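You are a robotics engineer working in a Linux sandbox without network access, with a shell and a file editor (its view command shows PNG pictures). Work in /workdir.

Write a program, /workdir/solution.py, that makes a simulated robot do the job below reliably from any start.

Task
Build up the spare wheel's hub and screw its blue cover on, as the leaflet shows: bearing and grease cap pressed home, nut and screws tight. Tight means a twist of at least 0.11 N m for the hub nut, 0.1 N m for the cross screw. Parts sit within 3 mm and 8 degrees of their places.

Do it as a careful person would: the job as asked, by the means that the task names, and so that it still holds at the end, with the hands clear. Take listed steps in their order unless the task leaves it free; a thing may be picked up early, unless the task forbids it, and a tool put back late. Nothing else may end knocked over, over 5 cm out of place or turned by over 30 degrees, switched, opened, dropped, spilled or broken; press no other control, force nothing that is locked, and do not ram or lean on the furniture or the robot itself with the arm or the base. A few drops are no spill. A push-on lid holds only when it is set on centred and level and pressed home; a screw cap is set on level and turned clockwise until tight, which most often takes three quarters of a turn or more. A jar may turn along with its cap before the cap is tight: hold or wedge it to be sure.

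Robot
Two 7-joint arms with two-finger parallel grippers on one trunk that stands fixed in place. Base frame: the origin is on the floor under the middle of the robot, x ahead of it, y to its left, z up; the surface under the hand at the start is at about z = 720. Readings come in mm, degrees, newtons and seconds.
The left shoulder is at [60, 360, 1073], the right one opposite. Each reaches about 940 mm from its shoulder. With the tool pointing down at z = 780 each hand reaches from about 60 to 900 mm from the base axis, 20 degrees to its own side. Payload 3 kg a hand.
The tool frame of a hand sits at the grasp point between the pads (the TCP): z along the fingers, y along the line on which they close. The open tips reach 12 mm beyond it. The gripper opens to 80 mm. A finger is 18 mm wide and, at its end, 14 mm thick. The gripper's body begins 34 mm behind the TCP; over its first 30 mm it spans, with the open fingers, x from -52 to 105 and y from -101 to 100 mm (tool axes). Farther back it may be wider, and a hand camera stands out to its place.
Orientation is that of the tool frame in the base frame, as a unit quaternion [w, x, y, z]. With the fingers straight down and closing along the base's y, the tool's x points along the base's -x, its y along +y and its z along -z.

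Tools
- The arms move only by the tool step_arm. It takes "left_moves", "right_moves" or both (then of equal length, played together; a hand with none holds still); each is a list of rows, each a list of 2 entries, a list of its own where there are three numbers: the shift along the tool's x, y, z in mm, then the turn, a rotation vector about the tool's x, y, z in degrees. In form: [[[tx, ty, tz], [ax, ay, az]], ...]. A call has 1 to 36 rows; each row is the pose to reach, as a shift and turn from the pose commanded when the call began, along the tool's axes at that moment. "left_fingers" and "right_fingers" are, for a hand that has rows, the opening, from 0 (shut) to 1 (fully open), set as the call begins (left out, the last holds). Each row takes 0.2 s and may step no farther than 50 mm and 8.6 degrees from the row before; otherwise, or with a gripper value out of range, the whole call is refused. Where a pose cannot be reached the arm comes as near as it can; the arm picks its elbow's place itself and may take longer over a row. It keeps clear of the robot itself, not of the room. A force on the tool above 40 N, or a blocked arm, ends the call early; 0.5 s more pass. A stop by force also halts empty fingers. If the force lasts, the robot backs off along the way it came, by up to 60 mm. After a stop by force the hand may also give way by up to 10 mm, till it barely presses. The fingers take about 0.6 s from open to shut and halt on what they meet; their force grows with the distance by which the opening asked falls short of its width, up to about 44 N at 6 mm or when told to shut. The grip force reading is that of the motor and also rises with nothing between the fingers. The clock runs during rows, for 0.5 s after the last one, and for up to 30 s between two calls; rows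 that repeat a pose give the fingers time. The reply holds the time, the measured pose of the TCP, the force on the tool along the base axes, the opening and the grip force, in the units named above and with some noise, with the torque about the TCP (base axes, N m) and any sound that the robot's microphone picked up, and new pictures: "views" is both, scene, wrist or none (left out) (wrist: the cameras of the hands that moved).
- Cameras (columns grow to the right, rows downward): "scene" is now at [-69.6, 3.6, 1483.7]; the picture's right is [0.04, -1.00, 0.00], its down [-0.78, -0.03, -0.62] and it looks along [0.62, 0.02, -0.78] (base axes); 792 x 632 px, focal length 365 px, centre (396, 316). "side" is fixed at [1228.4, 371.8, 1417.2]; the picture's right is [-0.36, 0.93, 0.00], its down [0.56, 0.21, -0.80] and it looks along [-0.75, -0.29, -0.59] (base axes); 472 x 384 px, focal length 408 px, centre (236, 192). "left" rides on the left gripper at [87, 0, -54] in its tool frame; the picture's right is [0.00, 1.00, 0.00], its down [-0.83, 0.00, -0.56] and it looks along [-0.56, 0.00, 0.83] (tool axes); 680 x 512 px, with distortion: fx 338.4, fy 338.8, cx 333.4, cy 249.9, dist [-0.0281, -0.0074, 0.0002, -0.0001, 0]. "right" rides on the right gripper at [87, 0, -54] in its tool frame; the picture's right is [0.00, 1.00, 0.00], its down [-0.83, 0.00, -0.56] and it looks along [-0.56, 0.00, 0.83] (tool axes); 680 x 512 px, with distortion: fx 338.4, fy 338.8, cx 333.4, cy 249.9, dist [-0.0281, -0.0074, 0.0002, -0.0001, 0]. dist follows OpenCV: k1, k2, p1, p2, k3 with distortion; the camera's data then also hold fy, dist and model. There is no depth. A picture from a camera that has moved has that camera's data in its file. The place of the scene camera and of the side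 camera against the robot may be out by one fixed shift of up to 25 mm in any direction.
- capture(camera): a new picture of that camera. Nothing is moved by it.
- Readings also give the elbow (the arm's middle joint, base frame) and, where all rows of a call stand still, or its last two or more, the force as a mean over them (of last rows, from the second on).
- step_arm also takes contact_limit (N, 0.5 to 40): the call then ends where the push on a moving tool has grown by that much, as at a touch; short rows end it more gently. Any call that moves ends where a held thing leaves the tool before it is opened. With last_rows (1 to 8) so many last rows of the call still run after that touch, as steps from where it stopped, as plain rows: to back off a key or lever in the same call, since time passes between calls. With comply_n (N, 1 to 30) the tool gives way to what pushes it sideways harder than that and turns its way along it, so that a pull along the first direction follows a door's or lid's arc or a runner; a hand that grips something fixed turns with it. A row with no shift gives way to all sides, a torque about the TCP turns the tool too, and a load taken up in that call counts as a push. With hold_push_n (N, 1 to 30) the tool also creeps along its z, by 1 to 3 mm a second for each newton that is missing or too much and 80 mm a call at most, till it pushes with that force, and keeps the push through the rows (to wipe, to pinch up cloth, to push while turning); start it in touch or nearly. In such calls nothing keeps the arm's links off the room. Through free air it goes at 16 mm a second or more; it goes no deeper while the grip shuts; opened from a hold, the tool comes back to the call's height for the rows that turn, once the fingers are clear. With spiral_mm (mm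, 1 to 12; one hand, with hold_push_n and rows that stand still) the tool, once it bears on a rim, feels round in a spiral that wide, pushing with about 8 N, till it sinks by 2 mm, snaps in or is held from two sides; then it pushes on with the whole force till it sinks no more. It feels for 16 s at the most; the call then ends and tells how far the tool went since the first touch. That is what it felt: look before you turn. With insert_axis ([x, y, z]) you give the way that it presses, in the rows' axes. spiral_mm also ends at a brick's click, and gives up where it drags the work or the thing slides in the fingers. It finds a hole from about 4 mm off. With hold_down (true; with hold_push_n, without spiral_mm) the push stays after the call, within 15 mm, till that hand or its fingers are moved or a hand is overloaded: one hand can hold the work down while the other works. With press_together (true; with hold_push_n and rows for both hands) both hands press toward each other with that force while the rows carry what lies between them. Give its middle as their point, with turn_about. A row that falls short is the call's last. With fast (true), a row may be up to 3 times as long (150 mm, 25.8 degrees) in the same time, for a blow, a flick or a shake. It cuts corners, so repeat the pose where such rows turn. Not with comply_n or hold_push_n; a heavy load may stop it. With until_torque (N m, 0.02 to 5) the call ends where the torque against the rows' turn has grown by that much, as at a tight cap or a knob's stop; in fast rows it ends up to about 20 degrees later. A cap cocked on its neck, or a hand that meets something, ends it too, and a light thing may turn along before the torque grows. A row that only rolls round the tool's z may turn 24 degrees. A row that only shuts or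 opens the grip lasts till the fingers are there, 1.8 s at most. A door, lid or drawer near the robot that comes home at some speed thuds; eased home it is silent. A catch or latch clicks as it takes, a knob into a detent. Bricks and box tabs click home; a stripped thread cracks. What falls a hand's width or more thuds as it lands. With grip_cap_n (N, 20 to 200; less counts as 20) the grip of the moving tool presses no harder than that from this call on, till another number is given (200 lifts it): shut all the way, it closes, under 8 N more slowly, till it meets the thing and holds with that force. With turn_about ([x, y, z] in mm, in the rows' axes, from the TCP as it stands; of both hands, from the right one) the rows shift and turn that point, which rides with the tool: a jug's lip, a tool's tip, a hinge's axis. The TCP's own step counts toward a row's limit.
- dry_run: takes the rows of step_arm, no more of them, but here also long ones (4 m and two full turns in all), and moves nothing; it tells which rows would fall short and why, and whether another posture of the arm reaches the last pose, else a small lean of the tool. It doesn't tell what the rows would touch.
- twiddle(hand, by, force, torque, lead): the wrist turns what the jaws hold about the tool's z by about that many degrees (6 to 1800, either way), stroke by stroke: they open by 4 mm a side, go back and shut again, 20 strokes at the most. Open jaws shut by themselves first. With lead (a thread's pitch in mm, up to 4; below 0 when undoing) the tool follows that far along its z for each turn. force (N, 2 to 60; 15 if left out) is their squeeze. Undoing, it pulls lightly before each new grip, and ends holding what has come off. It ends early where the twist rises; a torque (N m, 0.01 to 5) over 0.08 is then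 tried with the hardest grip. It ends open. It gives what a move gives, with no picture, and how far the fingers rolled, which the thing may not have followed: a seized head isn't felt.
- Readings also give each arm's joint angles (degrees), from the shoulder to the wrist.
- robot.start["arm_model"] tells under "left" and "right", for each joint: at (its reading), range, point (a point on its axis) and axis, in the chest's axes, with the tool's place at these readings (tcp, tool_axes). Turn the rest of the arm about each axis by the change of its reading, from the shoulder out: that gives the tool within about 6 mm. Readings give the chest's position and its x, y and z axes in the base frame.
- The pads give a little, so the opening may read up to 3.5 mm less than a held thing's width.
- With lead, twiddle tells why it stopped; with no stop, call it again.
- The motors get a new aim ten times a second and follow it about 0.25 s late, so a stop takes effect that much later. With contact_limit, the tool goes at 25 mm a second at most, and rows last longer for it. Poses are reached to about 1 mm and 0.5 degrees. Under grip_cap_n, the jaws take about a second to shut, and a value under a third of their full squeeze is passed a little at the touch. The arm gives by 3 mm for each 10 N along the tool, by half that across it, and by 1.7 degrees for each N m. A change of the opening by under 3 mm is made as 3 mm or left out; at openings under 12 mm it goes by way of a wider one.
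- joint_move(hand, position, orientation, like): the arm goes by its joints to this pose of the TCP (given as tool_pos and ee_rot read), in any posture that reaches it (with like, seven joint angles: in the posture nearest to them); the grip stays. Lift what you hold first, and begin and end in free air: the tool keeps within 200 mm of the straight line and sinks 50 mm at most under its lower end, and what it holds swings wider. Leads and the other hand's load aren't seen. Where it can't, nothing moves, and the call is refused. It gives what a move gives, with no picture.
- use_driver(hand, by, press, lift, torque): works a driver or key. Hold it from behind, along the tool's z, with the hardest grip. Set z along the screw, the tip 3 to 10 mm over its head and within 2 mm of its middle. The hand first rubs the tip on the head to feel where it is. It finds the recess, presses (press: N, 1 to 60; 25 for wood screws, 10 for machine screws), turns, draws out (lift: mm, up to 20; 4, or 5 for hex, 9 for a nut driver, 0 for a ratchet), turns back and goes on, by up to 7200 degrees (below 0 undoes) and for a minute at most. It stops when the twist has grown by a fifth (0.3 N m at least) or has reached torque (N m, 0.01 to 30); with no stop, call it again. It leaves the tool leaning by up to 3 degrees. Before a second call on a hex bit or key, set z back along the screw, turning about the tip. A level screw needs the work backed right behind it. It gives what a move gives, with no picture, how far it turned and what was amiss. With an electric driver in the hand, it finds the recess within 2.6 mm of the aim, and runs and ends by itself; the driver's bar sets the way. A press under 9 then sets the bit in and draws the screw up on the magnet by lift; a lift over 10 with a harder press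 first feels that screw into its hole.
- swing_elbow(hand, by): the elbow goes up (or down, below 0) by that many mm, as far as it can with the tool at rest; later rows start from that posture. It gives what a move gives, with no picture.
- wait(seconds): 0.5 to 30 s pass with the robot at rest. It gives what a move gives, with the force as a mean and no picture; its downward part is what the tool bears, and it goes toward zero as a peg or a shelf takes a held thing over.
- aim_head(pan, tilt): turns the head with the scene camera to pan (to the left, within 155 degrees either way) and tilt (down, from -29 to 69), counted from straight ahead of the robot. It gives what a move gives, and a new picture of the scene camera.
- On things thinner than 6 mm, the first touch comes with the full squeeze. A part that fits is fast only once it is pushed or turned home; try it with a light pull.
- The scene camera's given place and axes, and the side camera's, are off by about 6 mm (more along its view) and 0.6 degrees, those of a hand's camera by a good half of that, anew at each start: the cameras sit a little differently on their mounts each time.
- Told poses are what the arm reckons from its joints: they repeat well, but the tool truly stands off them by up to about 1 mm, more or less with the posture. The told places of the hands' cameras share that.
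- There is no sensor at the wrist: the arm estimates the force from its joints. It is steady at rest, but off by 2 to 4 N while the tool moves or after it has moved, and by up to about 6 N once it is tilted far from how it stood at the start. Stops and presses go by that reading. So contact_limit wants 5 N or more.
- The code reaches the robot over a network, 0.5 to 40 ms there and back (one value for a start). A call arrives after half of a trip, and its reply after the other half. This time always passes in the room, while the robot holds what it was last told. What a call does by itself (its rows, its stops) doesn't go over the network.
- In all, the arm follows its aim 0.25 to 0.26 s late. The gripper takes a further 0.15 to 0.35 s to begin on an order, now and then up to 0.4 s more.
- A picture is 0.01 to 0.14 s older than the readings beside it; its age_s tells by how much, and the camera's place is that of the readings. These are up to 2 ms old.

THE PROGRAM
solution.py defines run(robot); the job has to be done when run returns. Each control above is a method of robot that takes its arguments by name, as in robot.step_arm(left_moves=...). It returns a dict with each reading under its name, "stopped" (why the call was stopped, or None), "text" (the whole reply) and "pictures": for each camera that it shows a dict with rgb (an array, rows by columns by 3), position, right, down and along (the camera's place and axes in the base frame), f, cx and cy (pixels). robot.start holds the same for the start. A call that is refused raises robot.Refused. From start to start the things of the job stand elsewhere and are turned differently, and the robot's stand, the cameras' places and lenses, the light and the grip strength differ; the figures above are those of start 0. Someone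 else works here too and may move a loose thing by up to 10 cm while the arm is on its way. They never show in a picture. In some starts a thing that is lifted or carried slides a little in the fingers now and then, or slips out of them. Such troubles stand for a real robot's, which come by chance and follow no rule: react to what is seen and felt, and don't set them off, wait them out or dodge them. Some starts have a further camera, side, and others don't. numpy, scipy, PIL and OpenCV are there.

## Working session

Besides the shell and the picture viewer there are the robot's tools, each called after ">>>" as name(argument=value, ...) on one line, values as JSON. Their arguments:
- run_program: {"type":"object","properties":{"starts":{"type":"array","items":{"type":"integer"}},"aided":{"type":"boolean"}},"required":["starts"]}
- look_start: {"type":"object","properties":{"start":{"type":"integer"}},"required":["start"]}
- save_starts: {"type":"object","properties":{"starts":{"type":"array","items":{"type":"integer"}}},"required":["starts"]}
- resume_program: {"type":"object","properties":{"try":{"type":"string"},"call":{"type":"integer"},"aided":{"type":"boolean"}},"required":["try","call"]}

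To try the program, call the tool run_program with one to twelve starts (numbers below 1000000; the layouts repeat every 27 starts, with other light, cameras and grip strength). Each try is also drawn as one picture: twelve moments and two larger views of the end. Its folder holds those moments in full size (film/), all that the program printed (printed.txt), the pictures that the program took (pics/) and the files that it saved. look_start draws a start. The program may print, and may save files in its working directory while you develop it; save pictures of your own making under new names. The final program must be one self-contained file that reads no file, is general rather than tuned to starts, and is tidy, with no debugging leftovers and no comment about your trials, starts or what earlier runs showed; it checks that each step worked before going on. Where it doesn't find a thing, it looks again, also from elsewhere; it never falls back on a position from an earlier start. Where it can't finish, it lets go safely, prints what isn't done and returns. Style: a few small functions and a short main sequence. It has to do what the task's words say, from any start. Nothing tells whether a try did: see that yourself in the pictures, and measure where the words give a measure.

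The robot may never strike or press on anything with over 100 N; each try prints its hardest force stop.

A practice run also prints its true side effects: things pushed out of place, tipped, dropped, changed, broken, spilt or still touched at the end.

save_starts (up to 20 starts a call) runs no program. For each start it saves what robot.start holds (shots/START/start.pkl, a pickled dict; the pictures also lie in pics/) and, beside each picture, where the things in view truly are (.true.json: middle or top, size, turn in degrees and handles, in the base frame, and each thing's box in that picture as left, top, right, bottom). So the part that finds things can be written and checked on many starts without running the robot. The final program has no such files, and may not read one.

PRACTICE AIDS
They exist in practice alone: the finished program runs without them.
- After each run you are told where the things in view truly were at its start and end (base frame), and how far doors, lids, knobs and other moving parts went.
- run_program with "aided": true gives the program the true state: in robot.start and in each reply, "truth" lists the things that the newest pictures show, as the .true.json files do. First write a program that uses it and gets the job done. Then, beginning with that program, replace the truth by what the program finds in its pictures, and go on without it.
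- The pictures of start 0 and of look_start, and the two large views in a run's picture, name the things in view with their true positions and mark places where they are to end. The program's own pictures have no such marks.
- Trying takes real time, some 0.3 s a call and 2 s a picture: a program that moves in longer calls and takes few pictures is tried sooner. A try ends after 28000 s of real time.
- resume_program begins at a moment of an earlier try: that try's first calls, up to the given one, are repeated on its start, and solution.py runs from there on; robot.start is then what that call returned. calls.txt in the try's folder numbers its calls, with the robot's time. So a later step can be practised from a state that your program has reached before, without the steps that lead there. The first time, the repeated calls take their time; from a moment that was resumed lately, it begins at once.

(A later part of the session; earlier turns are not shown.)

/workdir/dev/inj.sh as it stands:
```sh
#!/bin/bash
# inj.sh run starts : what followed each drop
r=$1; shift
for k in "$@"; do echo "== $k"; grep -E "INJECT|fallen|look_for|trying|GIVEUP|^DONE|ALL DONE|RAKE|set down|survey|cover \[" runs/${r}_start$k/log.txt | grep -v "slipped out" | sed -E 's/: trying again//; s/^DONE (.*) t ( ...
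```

>>> run_program(starts=[32,34,37,38,39,40,42,43,46,49,52,53], aided=true)

```text
start 32: the program ran to its end; ended at 2873 s after 1501 calls; force stops 0; side effects: none; picture: runs/066_start32/film.png
truly, at the start (base frame, mm): spacer middle [775.0, 474.0, 730.0], turned 160.0 degrees; dust seal middle [734.0, 575.0, 735.0], turned -87.0 degrees; axle washer middle [662.0, 445.0, 743.0], turned -90.0 degrees; rubber bush middle [691.0, 534.0, 737.0], turned -141.0 degrees; rubber bush middle [708.0, 617.0, 737.0], turned -10.0 degrees; rubber bush middle [708.0, 489.0, 737.0], turned 7.0 degrees; rubber bush middle [703.0, 429.0, 737.0], turned 104.0 degrees; blue cover middle [552.0, -200.0, 772.0], turned -90.0 degrees; ball bearing middle [743.0, 415.0, 737.0], turned -84.0 degrees; hub nut middle [631.0, 492.0, 737.0], turned 81.0 degrees; grease cap middle [531.0, 621.0, 751.0], turned -23.0 degrees; cross screw middle [772.0, 554.0, 731.0], turned 29.0 degrees; cross screw middle [483.0, 512.0, 736.0], turned 74.0 degrees; cross screw middle [532.0, 486.0, 743.0], turned -90.0 degrees; cross screw middle [532.0, 439.0, 743.0], turned -90.0 degrees; spare wheel middle [537.0, 165.0, 779.0], turned -90.0 degrees
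truly, at the end (base frame, mm): spacer middle [538.0, 165.0, 798.0], turned -144.0 degrees; dust seal middle [538.0, 165.0, 797.0], turned -98.0 degrees; axle washer middle [538.0, 164.0, 805.0], turned -91.0 degrees; rubber bush middle [691.0, 534.0, 737.0], turned -141.0 degrees; rubber bush middle [708.0, 617.0, 737.0], turned -10.0 degrees; rubber bush middle [708.0, 489.0, 737.0], turned 7.0 degrees; rubber bush middle [703.0, 429.0, 737.0], turned 104.0 degrees; blue cover middle [552.0, -200.0, 772.0], turned -90.0 degrees; ball bearing middle [537.0, 165.0, 788.0], turned -79.0 degrees; hub nut middle [537.0, 165.0, 811.0], turned 75.0 degrees; grease cap middle [628.0, 505.0, 751.0], turned -32.0 degrees; cross screw middle [482.0, 513.0, 736.0], turned 129.0 degrees; cross screw middle [532.0, 486.0, 743.0], turned -90.0 degrees; cross screwdriver middle [437.0, 490.0, 747.0], turned 90.0 degrees; spare wheel middle [537.0, 165.0, 779.0], turned -90.0 degrees; wheel board middle [532.0, 145.0, 738.0], turned -90.0 degrees
GIVEUP press the grease cap on too many calls

start 34: the program ran to its end; ended at 2868 s after 1525 calls; force stops 0; side effects: none; picture: runs/066_start34/film.png
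truly, at the start (base frame, mm): spacer middle [601.0, 540.0, 737.0], turned -175.0 degrees; dust seal middle [652.0, 560.0, 735.0], turned -30.0 degrees; axle washer middle [562.0, 495.0, 743.0], turned -90.0 degrees; rubber bush middle [491.0, 645.0, 737.0], turned 145.0 degrees; rubber bush middle [460.0, 591.0, 737.0], turned -167.0 degrees; rubber bush middle [487.0, 536.0, 737.0], turned -90.0 degrees; rubber bush middle [605.0, 492.0, 737.0], turned -37.0 degrees; blue cover middle [452.0, -150.0, 772.0], turned -90.0 degrees; ball bearing middle [666.0, 471.0, 737.0], turned 89.0 degrees; hub nut middle [562.0, 555.0, 737.0], turned -90.0 degrees; grease cap middle [589.0, 654.0, 751.0], turned 146.0 degrees; cross screw middle [394.0, 619.0, 736.0], turned 20.0 degrees; cross screw middle [394.0, 589.0, 736.0], turned -82.0 degrees; cross screw middle [432.0, 536.0, 743.0], turned -90.0 degrees; cross screw middle [432.0, 489.0, 743.0], turned -90.0 degrees; spare wheel middle [437.0, 215.0, 779.0], turned -90.0 degrees
truly, at the end (base frame, mm): spacer middle [437.0, 214.0, 798.0], turned -175.0 degrees; dust seal middle [436.0, 214.0, 797.0], turned -32.0 degrees; axle washer middle [437.0, 214.0, 805.0], turned -84.0 degrees; rubber bush middle [491.0, 644.0, 737.0], turned 145.0 degrees; rubber bush middle [460.0, 590.0, 737.0], turned -167.0 degrees; rubber bush middle [487.0, 535.0, 737.0], turned -90.0 degrees; rubber bush middle [605.0, 491.0, 737.0], turned -37.0 degrees; blue cover middle [452.0, -151.0, 772.0], turned -90.0 degrees; ball bearing middle [437.0, 214.0, 788.0], turned 93.0 degrees; hub nut middle [437.0, 214.0, 811.0], turned 50.0 degrees; grease cap middle [478.0, 307.0, 804.0], turned 158.0 degrees; cross screw middle [432.0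, 535.0, 743.0], turned -90.0 degrees; cross screw middle [432.0, 488.0, 743.0], turned -90.0 degrees; cross screwdriver middle [341.0, 537.0, 747.0], turned 89.0 degrees; spare wheel middle [437.0, 214.0, 779.0], turned -90.0 degrees; wheel board middle [432.0, 194.0, 738.0], turned -90.0 degrees
GIVEUP press the grease cap on too many calls

start 37: the program ran to its end; ended at 577 s after 386 calls; force stops 31, the hardest at 46 N; side effects: fw nut is still touched; fw cap is still touched; picture: runs/066_start37/film.png
truly, at the start (base frame, mm): spacer middle [647.0, 504.0, 737.0], turned 95.0 degrees; dust seal middle [661.0, 574.0, 735.0], turned -71.0 degrees; axle washer middle [562.0, 445.0, 743.0], turned -90.0 degrees; rubber bush middle [611.0, 616.0, 737.0], turned 18.0 degrees; rubber bush middle [491.0, 545.0, 737.0], turned -131.0 degrees; rubber bush middle [487.0, 486.0, 737.0], turned -90.0 degrees; rubber bush middle [487.0, 439.0, 737.0], turned -90.0 degrees; blue cover middle [452.0, -200.0, 772.0], turned -90.0 degrees; ball bearing middle [630.0, 421.0, 737.0], turned 48.0 degrees; hub nut middle [547.0, 490.0, 737.0], turned -68.0 degrees; grease cap middle [554.0, 575.0, 751.0], turned -90.0 degrees; cross screw middle [390.0, 514.0, 736.0], turned 75.0 degrees; cross screw middle [424.0, 604.0, 736.0], turned -167.0 degrees; cross screw middle [432.0, 486.0, 743.0], turned -90.0 degrees; cross screw middle [432.0, 439.0, 743.0], turned -90.0 degrees; spare wheel middle [437.0, 165.0, 779.0], turned -90.0 degrees
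truly, at the end (base frame, mm): spacer middle [437.0, 165.0, 798.0], turned 53.0 degrees; dust seal middle [438.0, 165.0, 797.0], turned -107.0 degrees; axle washer middle [437.0, 165.0, 805.0], turned -90.0 degrees; rubber bush middle [611.0, 616.0, 737.0], turned 18.0 degrees; rubber bush middle [491.0, 545.0, 737.0], turned -131.0 degrees; rubber bush middle [487.0, 486.0, 737.0], turned -90.0 degrees; rubber bush middle [487.0, 439.0, 737.0], turned -90.0 degrees; blue cover middle [452.0, -200.0, 772.0], turned -90.0 degrees; ball bearing middle [437.0, 165.0, 788.0], turned 53.0 degrees; hub nut middle [603.0, 504.0, 776.0], turned 45.0 degrees; grease cap middle [596.0, 532.0, 752.0], turned -91.0 degrees; cross screwdriver middle [340.0, 488.0, 747.0], turned 90.0 degrees; leaflet middle [777.0, 213.0, 853.0], turned -91.0 degrees; spare wheel middle [437.0, 165.0, 779.0], turned -90.0 degrees; wheel board middle [432.0, 145.0, 738.0], turned -90.0 degrees; old engine middle [585.0, -656.0, 852.0], turned -90.0 degrees
GIVEUP tighten the hub nut it went wrong too often

start 38: the program ran to its end; ended at 3076 s after 1507 calls; force stops 0; side effects: none; picture: runs/066_start38/film.png
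truly, at the start (base frame, mm): spacer middle [750.0, 367.0, 725.0], turned -167.0 degrees; dust seal middle [688.0, 556.0, 735.0], turned -106.0 degrees; axle washer middle [612.0, 395.0, 743.0], turned -90.0 degrees; rubber bush middle [534.0, 568.0, 737.0], turned -145.0 degrees; rubber bush middle [564.0, 490.0, 737.0], turned 111.0 degrees; rubber bush middle [576.0, 451.0, 737.0], turned -8.0 degrees; rubber bush middle [730.0, 431.0, 725.0], turned -55.0 degrees; blue cover middle [502.0, -250.0, 772.0], turned -90.0 degrees; ball bearing middle [672.0, 395.0, 737.0], turned -90.0 degrees; hub nut middle [582.0, 357.0, 737.0], turned -170.0 degrees; grease cap middle [481.0, 571.0, 751.0], turned 2.0 degrees; cross screw middle [456.0, 480.0, 736.0], turned -69.0 degrees; cross screw middle [482.0, 483.0, 743.0], turned -90.0 degrees; cross screw middle [482.0, 436.0, 743.0], turned -90.0 degrees; cross screw middle [482.0, 389.0, 743.0], turned -90.0 degrees; spare wheel middle [487.0, 115.0, 779.0], turned -90.0 degrees
truly, at the end (base frame, mm): spacer middle [486.0, 114.0, 798.0], turned -171.0 degrees; dust seal middle [486.0, 114.0, 797.0], turned -132.0 degrees; axle washer middle [487.0, 114.0, 805.0], turned -106.0 degrees; rubber bush middle [533.0, 568.0, 737.0], turned -145.0 degrees; rubber bush middle [563.0, 490.0, 737.0], turned 111.0 degrees; rubber bush middle [575.0, 451.0, 737.0], turned -8.0 degrees; rubber bush middle [730.0, 431.0, 725.0], turned -55.0 degrees; blue cover middle [501.0, -250.0, 772.0], turned -90.0 degrees; ball bearing middle [486.0, 114.0, 788.0], turned -120.0 degrees; hub nut middle [486.0, 114.0, 811.0], turned 66.0 degrees; grease cap middle [448.0, 203.0, 805.0], turned -175.0 degrees; cross screw middle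 [481.0, 389.0, 743.0], turned -90.0 degrees; cross screwdriver middle [393.0, 432.0, 744.0], turned 87.0 degrees; spare wheel middle [486.0, 114.0, 779.0], turned -90.0 degrees; wheel board middle [481.0, 95.0, 738.0], turned -90.0 degrees; old engine middle [636.0, -706.0, 852.0], turned -90.0 degrees
GIVEUP press the grease cap on too many calls

start 39: the program ran to its end; ended at 2913 s after 1501 calls; force stops 0; side effects: none; picture: runs/066_start39/film.png
truly, at the start (base frame, mm): spacer middle [794.0, 384.0, 725.0], turned 123.0 degrees; dust seal middle [529.0, 569.0, 735.0], turned 85.0 degrees; axle washer middle [662.0, 395.0, 743.0], turned -90.0 degrees; rubber bush middle [775.0, 528.0, 725.0], turned -10.0 degrees; rubber bush middle [775.0, 578.0, 725.0], turned -149.0 degrees; rubber bush middle [587.0, 436.0, 737.0], turned -90.0 degrees; rubber bush middle [707.0, 354.0, 737.0], turned 179.0 degrees; blue cover middle [552.0, -250.0, 772.0], turned -90.0 degrees; ball bearing middle [722.0, 395.0, 737.0], turned -90.0 degrees; hub nut middle [669.0, 443.0, 737.0], turned 179.0 degrees; grease cap middle [676.0, 553.0, 751.0], turned -123.0 degrees; cross screw middle [603.0, 524.0, 736.0], turned 20.0 degrees; cross screw middle [636.0, 470.0, 736.0], turned 60.0 degrees; cross screw middle [532.0, 436.0, 743.0], turned -90.0 degrees; cross screw middle [532.0, 389.0, 743.0], turned -90.0 degrees; spare wheel middle [537.0, 115.0, 779.0], turned -90.0 degrees
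truly, at the end (base frame, mm): spacer middle [537.0, 115.0, 798.0], turned 138.0 degrees; dust seal middle [537.0, 115.0, 797.0], turned 163.0 degrees; axle washer middle [536.0, 114.0, 805.0], turned -90.0 degrees; rubber bush middle [610.0, 41.0, 816.0], turned -8.0 degrees; rubber bush middle [463.0, 188.0, 816.0], turned 95.0 degrees; rubber bush middle [574.0, 208.0, 784.0], turned -133.0 degrees; rubber bush middle [505.0, 191.0, 787.0], turned 34.0 degrees; blue cover middle [552.0, -250.0, 772.0], turned -90.0 degrees; ball bearing middle [536.0, 114.0, 788.0], turned -84.0 degrees; hub nut middle [536.0, 114.0, 811.0], turned 15.0 degrees; grease cap middle [536.0, 114.0, 803.0], turned -168.0 degrees; cross screw middle [602.0, 524.0, 736.0], turned 75.0 degrees; cross screw middle [636.0, 469.0, 736.0], turned 5.0 degrees; cross screw middle [533.0, 436.0, 743.0], turned -101.0 degrees; cross screw middle [532.0, 389.0, 743.0], turned -90.0 degrees; cross screwdriver middle [437.0, 436.0, 740.0], turned 92.0 degrees
GIVEUP seat bush 3 too many calls

start 40: the program ran to its end; ended at 2299 s after 1503 calls; force stops 0; side effects: fw driver is still touched; picture: runs/066_start40/film.png
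truly, at the start (base frame, mm): spacer middle [830.0, 404.0, 725.0], turned -99.0 degrees; dust seal middle [757.0, 499.0, 735.0], turned -105.0 degrees; axle washer middle [662.0, 345.0, 743.0], turned -90.0 degrees; rubber bush middle [738.0, 451.0, 737.0], turned 36.0 degrees; rubber bush middle [502.0, 519.0, 737.0], turned 16.0 degrees; rubber bush middle [652.0, 381.0, 737.0], turned -82.0 degrees; rubber bush middle [703.0, 332.0, 737.0], turned -126.0 degrees; blue cover middle [552.0, -300.0, 772.0], turned -90.0 degrees; ball bearing middle [764.0, 383.0, 737.0], turned -21.0 degrees; hub nut middle [797.0, 323.0, 725.0], turned -179.0 degrees; grease cap middle [647.0, 505.0, 751.0], turned -115.0 degrees; cross screw middle [481.0, 443.0, 736.0], turned 25.0 degrees; cross screw middle [550.0, 521.0, 736.0], turned 139.0 degrees; cross screw middle [532.0, 386.0, 743.0], turned -90.0 degrees; cross screw middle [492.0, 406.0, 736.0], turned -119.0 degrees; cross screwdriver middle [437.0, 390.0, 747.0], turned 90.0 degrees
truly, at the end (base frame, mm): spacer middle [537.0, 65.0, 798.0], turned -130.0 degrees; dust seal middle [537.0, 65.0, 797.0], turned -148.0 degrees; axle washer middle [537.0, 64.0, 805.0], turned -97.0 degrees; rubber bush middle [463.0, -9.0, 816.0], turned -110.0 degrees; rubber bush middle [463.0, 138.0, 816.0], turned -66.0 degrees; rubber bush middle [611.0, 138.0, 816.0], turned -46.0 degrees; blue cover middle [537.0, 65.0, 837.0], turned -90.0 degrees; ball bearing middle [537.0, 65.0, 788.0], turned -54.0 degrees; hub nut middle [537.0, 65.0, 811.0], turned 134.0 degrees; grease cap middle [537.0, 65.0, 803.0], turned -175.0 degrees; cross screw middle [610.0, 138.0, 822.0], turned 14.0 degrees; cross screw middle [610.0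, -9.0, 822.0], turned 79.0 degrees; cross screwdriver middle [455.0, 391.0, 936.0], turned 102.0 degrees; spare wheel middle [537.0, 65.0, 779.0], turned -90.0 degrees; old engine middle [685.0, -756.0, 852.0], turned -90.0 degrees; wheel board middle [532.0, 45.0, 738.0], turned -90.0 degrees
GIVEUP put screw 4 in too many calls

start 42: the program ran to its end; ended at 2985 s after 1515 calls; force stops 0; side effects: fw driver is still touched; picture: runs/066_start42/film.png
truly, at the start (base frame, mm): spacer middle [684.0, 432.0, 725.0], turned -111.0 degrees; dust seal middle [647.0, 506.0, 735.0], turned -19.0 degrees; axle washer middle [562.0, 395.0, 743.0], turned -90.0 degrees; rubber bush middle [449.0, 463.0, 737.0], turned -78.0 degrees; rubber bush middle [414.0, 574.0, 737.0], turned 179.0 degrees; rubber bush middle [598.0, 410.0, 737.0], turned -165.0 degrees; rubber bush middle [631.0, 423.0, 737.0], turned -2.0 degrees; blue cover middle [452.0, -250.0, 772.0], turned -90.0 degrees; ball bearing middle [650.0, 376.0, 737.0], turned -130.0 degrees; hub nut middle [597.0, 454.0, 737.0], turned 114.0 degrees; grease cap middle [568.0, 560.0, 751.0], turned -49.0 degrees; cross screw middle [405.0, 489.0, 736.0], turned -25.0 degrees; cross screw middle [495.0, 481.0, 736.0], turned -148.0 degrees; cross screw middle [396.0, 457.0, 736.0], turned -10.0 degrees; cross screw middle [432.0, 389.0, 743.0], turned -90.0 degrees; cross screwdriver middle [337.0, 440.0, 747.0], turned 90.0 degrees
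truly, at the end (base frame, mm): spacer middle [436.0, 114.0, 798.0], turned -107.0 degrees; dust seal middle [436.0, 114.0, 797.0], turned -41.0 degrees; axle washer middle [436.0, 114.0, 805.0], turned -95.0 degrees; rubber bush middle [448.0, 462.0, 737.0], turned -78.0 degrees; rubber bush middle [413.0, 573.0, 737.0], turned 179.0 degrees; rubber bush middle [597.0, 409.0, 737.0], turned -165.0 degrees; rubber bush middle [630.0, 422.0, 737.0], turned -2.0 degrees; blue cover middle [451.0, -251.0, 772.0], turned -90.0 degrees; ball bearing middle [436.0, 114.0, 788.0], turned -125.0 degrees; hub nut middle [436.0, 114.0, 811.0], turned -83.0 degrees; grease cap middle [355.0, 73.0, 805.0], turned -143.0 degrees; cross screw middle [402.0, 490.0, 736.0], turned 35.0 degrees; cross screw middle [495.0, 479.0, 736.0], turned -93.0 degrees; cross screw middle [393.0, 461.0, 736.0], turned 33.0 degrees; cross screw middle [433.0, 388.0, 743.0], turned -90.0 degrees; cross screwdriver middle [500.0, 419.0, 846.0], turned 45.0 degrees
GIVEUP press the grease cap on too many calls

start 43: the program ran to its end; ended at 2162 s after 1503 calls; force stops 0; side effects: fw driver is still touched; picture: runs/066_start43/film.png
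truly, at the start (base frame, mm): spacer middle [801.0, 377.0, 725.0], turned -169.0 degrees; dust seal middle [571.0, 559.0, 735.0], turned -84.0 degrees; axle washer middle [662.0, 395.0, 743.0], turned -90.0 degrees; rubber bush middle [565.0, 498.0, 737.0], turned -131.0 degrees; rubber bush middle [479.0, 527.0, 737.0], turned -3.0 degrees; rubber bush middle [828.0, 452.0, 725.0], turned 114.0 degrees; rubber bush middle [763.0, 431.0, 737.0], turned -124.0 degrees; blue cover middle [552.0, -250.0, 772.0], turned -90.0 degrees; ball bearing middle [726.0, 380.0, 737.0], turned -84.0 degrees; hub nut middle [704.0, 457.0, 737.0], turned 110.0 degrees; grease cap middle [753.0, 572.0, 750.0], turned -12.0 degrees; cross screw middle [681.0, 543.0, 736.0], turned 102.0 degrees; cross screw middle [476.0, 486.0, 736.0], turned -109.0 degrees; cross screw middle [532.0, 436.0, 743.0], turned -90.0 degrees; cross screw middle [537.0, 358.0, 736.0], turned -46.0 degrees; cross screwdriver middle [437.0, 440.0, 747.0], turned 90.0 degrees
truly, at the end (base frame, mm): spacer middle [537.0, 115.0, 798.0], turned 161.0 degrees; dust seal middle [537.0, 116.0, 797.0], turned -142.0 degrees; axle washer middle [537.0, 115.0, 805.0], turned -89.0 degrees; rubber bush middle [610.0, 42.0, 816.0], turned 134.0 degrees; rubber bush middle [610.0, 188.0, 816.0], turned -166.0 degrees; rubber bush middle [463.0, 42.0, 816.0], turned 59.0 degrees; rubber bush middle [463.0, 189.0, 816.0], turned 81.0 degrees; blue cover middle [537.0, 115.0, 837.0], turned -90.0 degrees; ball bearing middle [537.0, 115.0, 788.0], turned -80.0 degrees; hub nut middle [537.0, 115.0, 811.0], turned 155.0 degrees; grease cap middle [537.0, 115.0, 803.0], turned 172.0 degrees; cross screw middle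 [462.0, 247.0, 826.0], turned 21.0 degrees; cross screw middle [610.0, 41.0, 822.0], turned 31.0 degrees; cross screwdriver middle [668.0, 291.0, 874.0], turned 147.0 degrees; spare wheel middle [537.0, 115.0, 779.0], turned -90.0 degrees; leaflet middle [900.0, 118.0, 853.0], turned -93.0 degrees
GIVEUP put screw 4 in too many calls

start 46: the program ran to its end; ended at 2379 s after 1505 calls; force stops 0; side effects: none; picture: runs/066_start46/film.png
truly, at the start (base frame, mm): spacer middle [484.0, 457.0, 737.0], turned -158.0 degrees; dust seal middle [582.0, 515.0, 735.0], turned -59.0 degrees; axle washer middle [562.0, 395.0, 743.0], turned -90.0 degrees; rubber bush middle [388.0, 478.0, 737.0], turned 6.0 degrees; rubber bush middle [363.0, 573.0, 737.0], turned 27.0 degrees; rubber bush middle [718.0, 423.0, 725.0], turned -94.0 degrees; rubber bush middle [660.0, 397.0, 737.0], turned -66.0 degrees; blue cover middle [452.0, -250.0, 772.0], turned -90.0 degrees; ball bearing middle [576.0, 458.0, 737.0], turned 68.0 degrees; hub nut middle [681.0, 465.0, 730.0], turned 105.0 degrees; grease cap middle [488.0, 554.0, 751.0], turned 159.0 degrees; cross screw middle [639.0, 562.0, 736.0], turned 116.0 degrees; cross screw middle [374.0, 529.0, 736.0], turned 154.0 degrees; cross screw middle [432.0, 436.0, 743.0], turned -90.0 degrees; cross screw middle [432.0, 389.0, 743.0], turned -90.0 degrees; spare wheel middle [437.0, 115.0, 779.0], turned -90.0 degrees
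truly, at the end (base frame, mm): spacer middle [437.0, 114.0, 798.0], turned -157.0 degrees; dust seal middle [437.0, 115.0, 797.0], turned -176.0 degrees; axle washer middle [437.0, 115.0, 805.0], turned -95.0 degrees; rubber bush middle [511.0, 40.0, 816.0], turned -32.0 degrees; rubber bush middle [510.0, 188.0, 816.0], turned 59.0 degrees; rubber bush middle [364.0, 188.0, 816.0], turned 61.0 degrees; rubber bush middle [363.0, 41.0, 816.0], turned -178.0 degrees; blue cover middle [438.0, 114.0, 837.0], turned -90.0 degrees; ball bearing middle [437.0, 114.0, 788.0], turned 39.0 degrees; hub nut middle [437.0, 114.0, 811.0], turned -45.0 degrees; grease cap middle [437.0, 114.0, 803.0], turned 88.0 degrees; cross screw middle [510.0, 41.0, 822.0], turned 80.0 degrees; cross screw middle [413.0, 193.0, 833.0], turned -146.0 degrees; cross screw middle [396.0, 200.0, 828.0], turned -17.0 degrees; spare wheel middle [437.0, 114.0, 779.0], turned -90.0 degrees; wheel board middle [432.0, 95.0, 738.0], turned -90.0 degrees
GIVEUP put screw 2 in too many calls

start 49: the program ran to its end; ended at 2871 s after 1501 calls; force stops 0; side effects: fw driver is still touched; picture: runs/066_start49/film.png
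truly, at the start (base frame, mm): spacer middle [772.0, 405.0, 737.0], turned -90.0 degrees; dust seal middle [807.0, 452.0, 735.0], turned -179.0 degrees; axle washer middle [712.0, 345.0, 743.0], turned -90.0 degrees; rubber bush middle [671.0, 417.0, 737.0], turned -180.0 degrees; rubber bush middle [748.0, 523.0, 737.0], turned 136.0 degrees; rubber bush middle [736.0, 310.0, 737.0], turned -96.0 degrees; rubber bush middle [773.0, 345.0, 737.0], turned -110.0 degrees; blue cover middle [602.0, -300.0, 772.0], turned -90.0 degrees; ball bearing middle [825.0, 357.0, 733.0], turned 125.0 degrees; hub nut middle [712.0, 405.0, 737.0], turned -90.0 degrees; grease cap middle [693.0, 516.0, 751.0], turned 83.0 degrees; cross screw middle [595.0, 523.0, 735.0], turned 88.0 degrees; cross screw middle [609.0, 426.0, 736.0], turned 159.0 degrees; cross screw middle [582.0, 386.0, 743.0], turned -90.0 degrees; cross screw middle [582.0, 339.0, 743.0], turned -90.0 degrees; spare wheel middle [587.0, 65.0, 779.0], turned -90.0 degrees
truly, at the end (base frame, mm): spacer middle [587.0, 64.0, 798.0], turned -9.0 degrees; dust seal middle [587.0, 63.0, 797.0], turned 159.0 degrees; axle washer middle [587.0, 64.0, 805.0], turned -85.0 degrees; rubber bush middle [671.0, 417.0, 737.0], turned -180.0 degrees; rubber bush middle [748.0, 523.0, 737.0], turned 136.0 degrees; rubber bush middle [738.0, 315.0, 737.0], turned -116.0 degrees; rubber bush middle [772.0, 347.0, 737.0], turned -107.0 degrees; blue cover middle [602.0, -300.0, 772.0], turned -90.0 degrees; ball bearing middle [587.0, 65.0, 788.0], turned 51.0 degrees; hub nut middle [587.0, 65.0, 811.0], turned -5.0 degrees; grease cap middle [550.0, 154.0, 804.0], turned -173.0 degrees; cross screw middle [596.0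, 524.0, 735.0], turned 52.0 degrees; cross screwdriver middle [788.0, 324.0, 837.0], turned -127.0 degrees; leaflet middle [942.0, 42.0, 853.0], turned -90.0 degrees; spare wheel middle [587.0, 65.0, 779.0], turned -90.0 degrees; old engine middle [736.0, -756.0, 852.0], turned -90.0 degrees
GIVEUP press the grease cap on too many calls

start 52: the program ran to its end; ended at 2135 s after 1487 calls; force stops 0; side effects: none; picture: runs/066_start52/film.png
truly, at the start (base frame, mm): spacer middle [672.0, 405.0, 737.0], turned -90.0 degrees; dust seal middle [589.0, 414.0, 735.0], turned -79.0 degrees; axle washer middle [612.0, 345.0, 743.0], turned -90.0 degrees; rubber bush middle [431.0, 476.0, 737.0], turned -106.0 degrees; rubber bush middle [633.0, 418.0, 737.0], turned -148.0 degrees; rubber bush middle [537.0, 386.0, 737.0], turned -90.0 degrees; rubber bush middle [727.0, 399.0, 725.0], turned -166.0 degrees; blue cover middle [502.0, -300.0, 772.0], turned -90.0 degrees; ball bearing middle [704.0, 350.0, 737.0], turned -121.0 degrees; hub nut middle [776.0, 409.0, 725.0], turned -130.0 degrees; grease cap middle [602.0, 524.0, 751.0], turned -107.0 degrees; cross screw middle [459.0, 440.0, 736.0], turned 66.0 degrees; cross screw middle [505.0, 485.0, 736.0], turned 174.0 degrees; cross screw middle [452.0, 403.0, 736.0], turned -125.0 degrees; cross screw middle [482.0, 339.0, 743.0], turned -90.0 degrees; spare wheel middle [487.0, 65.0, 779.0], turned -90.0 degrees
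truly, at the end (base frame, mm): spacer middle [486.0, 65.0, 798.0], turned -82.0 degrees; dust seal middle [486.0, 65.0, 797.0], turned -84.0 degrees; rubber bush middle [561.0, -8.0, 816.0], turned -89.0 degrees; rubber bush middle [439.0, 133.0, 784.0], turned 66.0 degrees; rubber bush middle [397.0, 127.0, 784.0], turned -129.0 degrees; rubber bush middle [414.0, 138.0, 816.0], turned 151.0 degrees; blue cover middle [502.0, -300.0, 772.0], turned -90.0 degrees; ball bearing middle [487.0, 65.0, 788.0], turned -121.0 degrees; hub nut middle [487.0, 65.0, 811.0], turned -83.0 degrees; grease cap middle [487.0, 65.0, 803.0], turned 78.0 degrees; cross screw middle [505.0, 486.0, 736.0], turned 118.0 degrees; cross screw middle [451.0, 404.0, 736.0], turned 180.0 degrees; wheel board middle [482.0, 45.0, 738.0], turned -90.0 degrees; old engine middle [635.0, -756.0, 852.0], turned -90.0 degrees; spare wheel middle [487.0, 65.0, 779.0], turned -90.0 degrees
GIVEUP seat bush 3 it went wrong too often

start 53: the program ran to its end; ended at 1968 s after 2282 calls; force stops 0; side effects: none; picture: runs/066_start53/film.png
truly, at the start (base frame, mm): spacer middle [665.0, 370.0, 737.0], turned -3.0 degrees; dust seal middle [622.0, 562.0, 735.0], turned 47.0 degrees; axle washer middle [562.0, 395.0, 743.0], turned -90.0 degrees; rubber bush middle [401.0, 538.0, 737.0], turned 56.0 degrees; rubber bush middle [651.0, 511.0, 737.0], turned -150.0 degrees; rubber bush middle [608.0, 353.0, 737.0], turned 90.0 degrees; rubber bush middle [577.0, 428.0, 737.0], turned 177.0 degrees; blue cover middle [452.0, -250.0, 772.0], turned -90.0 degrees; ball bearing middle [720.0, 423.0, 725.0], turned 126.0 degrees; hub nut middle [662.0, 424.0, 737.0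], turned 169.0 degrees; grease cap middle [554.0, 525.0, 751.0], turned -90.0 degrees; cross screw middle [480.0, 524.0, 736.0], turned 43.0 degrees; cross screw middle [400.0, 480.0, 736.0], turned -8.0 degrees; cross screw middle [432.0, 436.0, 743.0], turned -90.0 degrees; cross screw middle [390.0, 451.0, 736.0], turned 180.0 degrees; cross screwdriver middle [337.0, 440.0, 747.0], turned 90.0 degrees
truly, at the end (base frame, mm): spacer middle [437.0, 115.0, 798.0], turned 10.0 degrees; dust seal middle [437.0, 114.0, 797.0], turned 138.0 degrees; axle washer middle [437.0, 116.0, 805.0], turned -95.0 degrees; rubber bush middle [363.0, 189.0, 816.0], turned 69.0 degrees; rubber bush middle [401.0, 216.0, 784.0], turned 55.0 degrees; rubber bush middle [510.0, 189.0, 816.0], turned 8.0 degrees; rubber bush middle [511.0, 41.0, 816.0], turned -117.0 degrees; blue cover middle [452.0, -250.0, 772.0], turned -90.0 degrees; ball bearing middle [437.0, 115.0, 788.0], turned 121.0 degrees; hub nut middle [437.0, 115.0, 811.0], turned -134.0 degrees; grease cap middle [437.0, 115.0, 803.0], turned -164.0 degrees; cross screw middle [432.0, 436.0, 743.0], turned -90.0 degrees; cross screw middle [545.0, 485.0, 736.0], turned -100.0 degrees; cross screwdriver middle [351.0, 460.0, 745.0], turned 99.0 degrees; spare wheel middle [437.0, 115.0, 779.0], turned -90.0 degrees; wheel board middle [432.0, 95.0, 738.0], turned -90.0 degrees
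GIVEUP seat bush 4 it went wrong too often
```

```bash
cd /workdir; W=520 dev/inj.sh 066 32 34 37 38 42 49 | grep -v -E "^\[|^$" | cut -c1-900
```

```text
== 32
survey;[press the bearing in 115];
survey; put-True; L [spacer(200,262|0|1.71)/0];[put the spacer on 231];
 L [nut(93,326|0|1.51)/0];INJECT hub nut [-44. 34. 873.]; fallen ([-79, 49, 784], 0, np.float64(0.71)) truth [(-79, 49, 784, 180)]; put-True; L [nut(90,340|0|1.55)/180];[tighten the hub nut 524];
INJECT grease cap [ 52. 111. 877.]; fallen ([13, 55, 801], 9, np.float64(0.81)) truth [(12, 53, 803, 180)]; put-True; L [cap(91,337|0|1.18)/180];the grease cap did not go in; put-True; L [cap(89,339|0|1.13)/180];the grease cap did not go in; put-True; L [cap(90,339|0|1.14)/180];the grease cap did not go in; put-True; L [cap(90,340|0|1.22)/180];the grease cap did not go in; put-True; L [cap(89,340|0|1.23)/180];the grease cap did not go in; put-True; L [cap(89,340|0|1.19)/180];the grease cap did not go in; put-True; 
== 34
survey;[press the bearing in 109];
INJECT hub nut [ -3. 18. 869.]; fallen ([-4, 34, 788], 0, np.float64(0.73)) truth [(-4, 35, 788, 0)]; put-True; L [nut(110,350|0|1.53)/0];[tighten the hub nut 409];
INJECT grease cap [-42. 46. 888.]; fallen ([39, 85, 799], 10, np.float64(0.36)) truth [(35, 81, 806, 85)];INJECT screwdriver [-57. 331. 843.]; L [screwdriver(-55,331|86|1.35)/0]; L [screwdriver(-101,311|87|1.28)/0];the screwdriver lay badly;RAKE [(grease cap, ([ 39., 85., 799.]), 10)]; L [];RAKE []; L [screwdriver(-95,310|87|1.33)/0];survey;RAKE [(grease cap, ([352., 276., 739.]), 0)]; L [screwdriver(-97,311|86|1.30)/22];RAKE [(grease cap, ([352., 276., 739.]), 0)]; L [screwdriver(-98,313|87|1.30)/22];RAKE [(grease
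== 37
survey;[press the bearing in 110];
a finger met something beside the spacer; L [spacer(242,447|60|0.75)/0];INJECT screwdriver [-47. 320. 826.]; L [screwdriver(-31,320|87|1.29)/3]; L [screwdriver(-31,320|86|1.27)/3];the screwdriver lies elsewhere;RAKE [(spacer, ([243., 447., 731.]), 60)]; L [spacer(209,338|0|1.66)/0];RAKE []; L [screwdriver(-98,309|86|1.35)/22];[put the spacer on 343];
INJECT hub nut [-22. 54. 875.]; fallen ([-19, 47, 788], 0, np.float64(0.77)) truth [(-18, 48, 788, 0)]; put-True;the left arm was stopped on its way; put-True;the left arm was stopped on its way; put-True;the left arm was stopped on its way; put-True;the left arm was stopped on its way; put-True;the left arm was stopped on its way; put-True;the left arm was stopped on its way; put-True;the left arm was stopped on its way; put-True;the left arm was stopped on its way; put-True;the left arm was stopped on its way; pu
== 38
survey;[press the bearing in 102];
 put-True; L [seal(162,277|0|1.65)/0]; L [seal(164,269|0|1.72)/0];the dust seal lies elsewhere;[put the dust seal on 210];
INJECT hub nut [ 17. 106. 875.]; fallen ([-23, 25, 793], 90, np.float64(0.64)) truth [(-23, 24, 793, 90)]; put-True; L [nut(151,349|0|1.53)/0];[tighten the hub nut 443];
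INJECT grease cap [ -5. 10. 883.]; fallen ([-42, 90, 799], 15, np.float64(0.48)) truth [(-38, 88, 805, 90)];INJECT screwdriver [-40. 315. 825.]; L [screwdriver(-85,303|86|1.18)/101]; L [screwdriver(-85,303|86|1.27)/101];the screwdriver lies elsewhere;RAKE [(grease cap, ([-42., 90., 799.]), 15)]; L [screwdriver(-97,314|87|1.27)/101];RAKE [(grease cap, ([-42., 90., 799.]), 15)]; L [screwdriver(-98,303|86|1.26)/101];RAKE [(grease cap, ([-42., 90., 799.]), 15)]; L [screwdriver(-97,307|87|1.29)/101];RAKE [(grease cap, (
== 42
survey;[press the bearing in 114];
INJECT hub nut [-13. 47. 876.]; fallen ([-19, 70, 787], 20, np.float64(0.69)) truth [(-18, 69, 787, 19)]; put-True; L [nut(59,300|0|1.63)/0];[tighten the hub nut 408];
INJECT grease cap [-42. 26. 875.]; fallen ([-98, 7, 803], 19, np.float64(0.57)) truth [(-98, 3, 804, 90)];INJECT screwdriver [-14. 323. 826.]; L [screwdriver(-42,327|86|1.26)/157];RAKE [(grease cap, ([-98., 7., 803.]), 19)]; L [];RAKE []; L [screwdriver(-97,315|87|1.37)/157];survey; L [screwdriver(-98,315|86|1.30)/157];the screwdriver lies elsewhere;RAKE [(grease cap, ([404., 258., 740.]), 0)]; L [screwdriver(-97,312|87|1.40)/157];RAKE [(grease cap, ([404., 258., 740.]), 0)]; L [screwdriver(-97,313|87|1.35)/157];RA
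== 49
survey; put-True; L [bearing(58,289|0|1.77)/0];[press the bearing in 154];
 L [spacer(185,391|0|1.76)/0];the spacer lies elsewhere; put-True; L [spacer(59,289|0|1.76)/0];[put the spacer on 249];
INJECT hub nut [ 25. 87. 873.]; fallen ([44, 71, 784], 8, np.float64(0.69)) truth [(43, 72, 785, 5)]; put-True; L [nut(60,290|0|1.64)/0];[tighten the hub nut 539];
INJECT grease cap [ 35. 66. 872.]; fallen ([-38, 89, 804], 8, np.float64(0.42)) truth [(-38, 90, 804, 90)];INJECT screwdriver [-109. 307. 808.]; L [screwdriver(-75,338|86|1.51)/157]; L [screwdriver(-99,312|86|1.33)/157];the screwdriver lay badly;RAKE [(grease cap, ([-38., 89., 804.]), 8)]; L [screwdriver(-102,300|86|1.26)/173]; L [screwdriver(-102,296|86|1.33)/157]; L [screwdriver(-102,297|87|1.34)/157];the screwdriver lies elsewhere; L [screwdriver(-102,297|86|1.35)/157];the screwdriver lies elsewhere;RAKE [(greas
```

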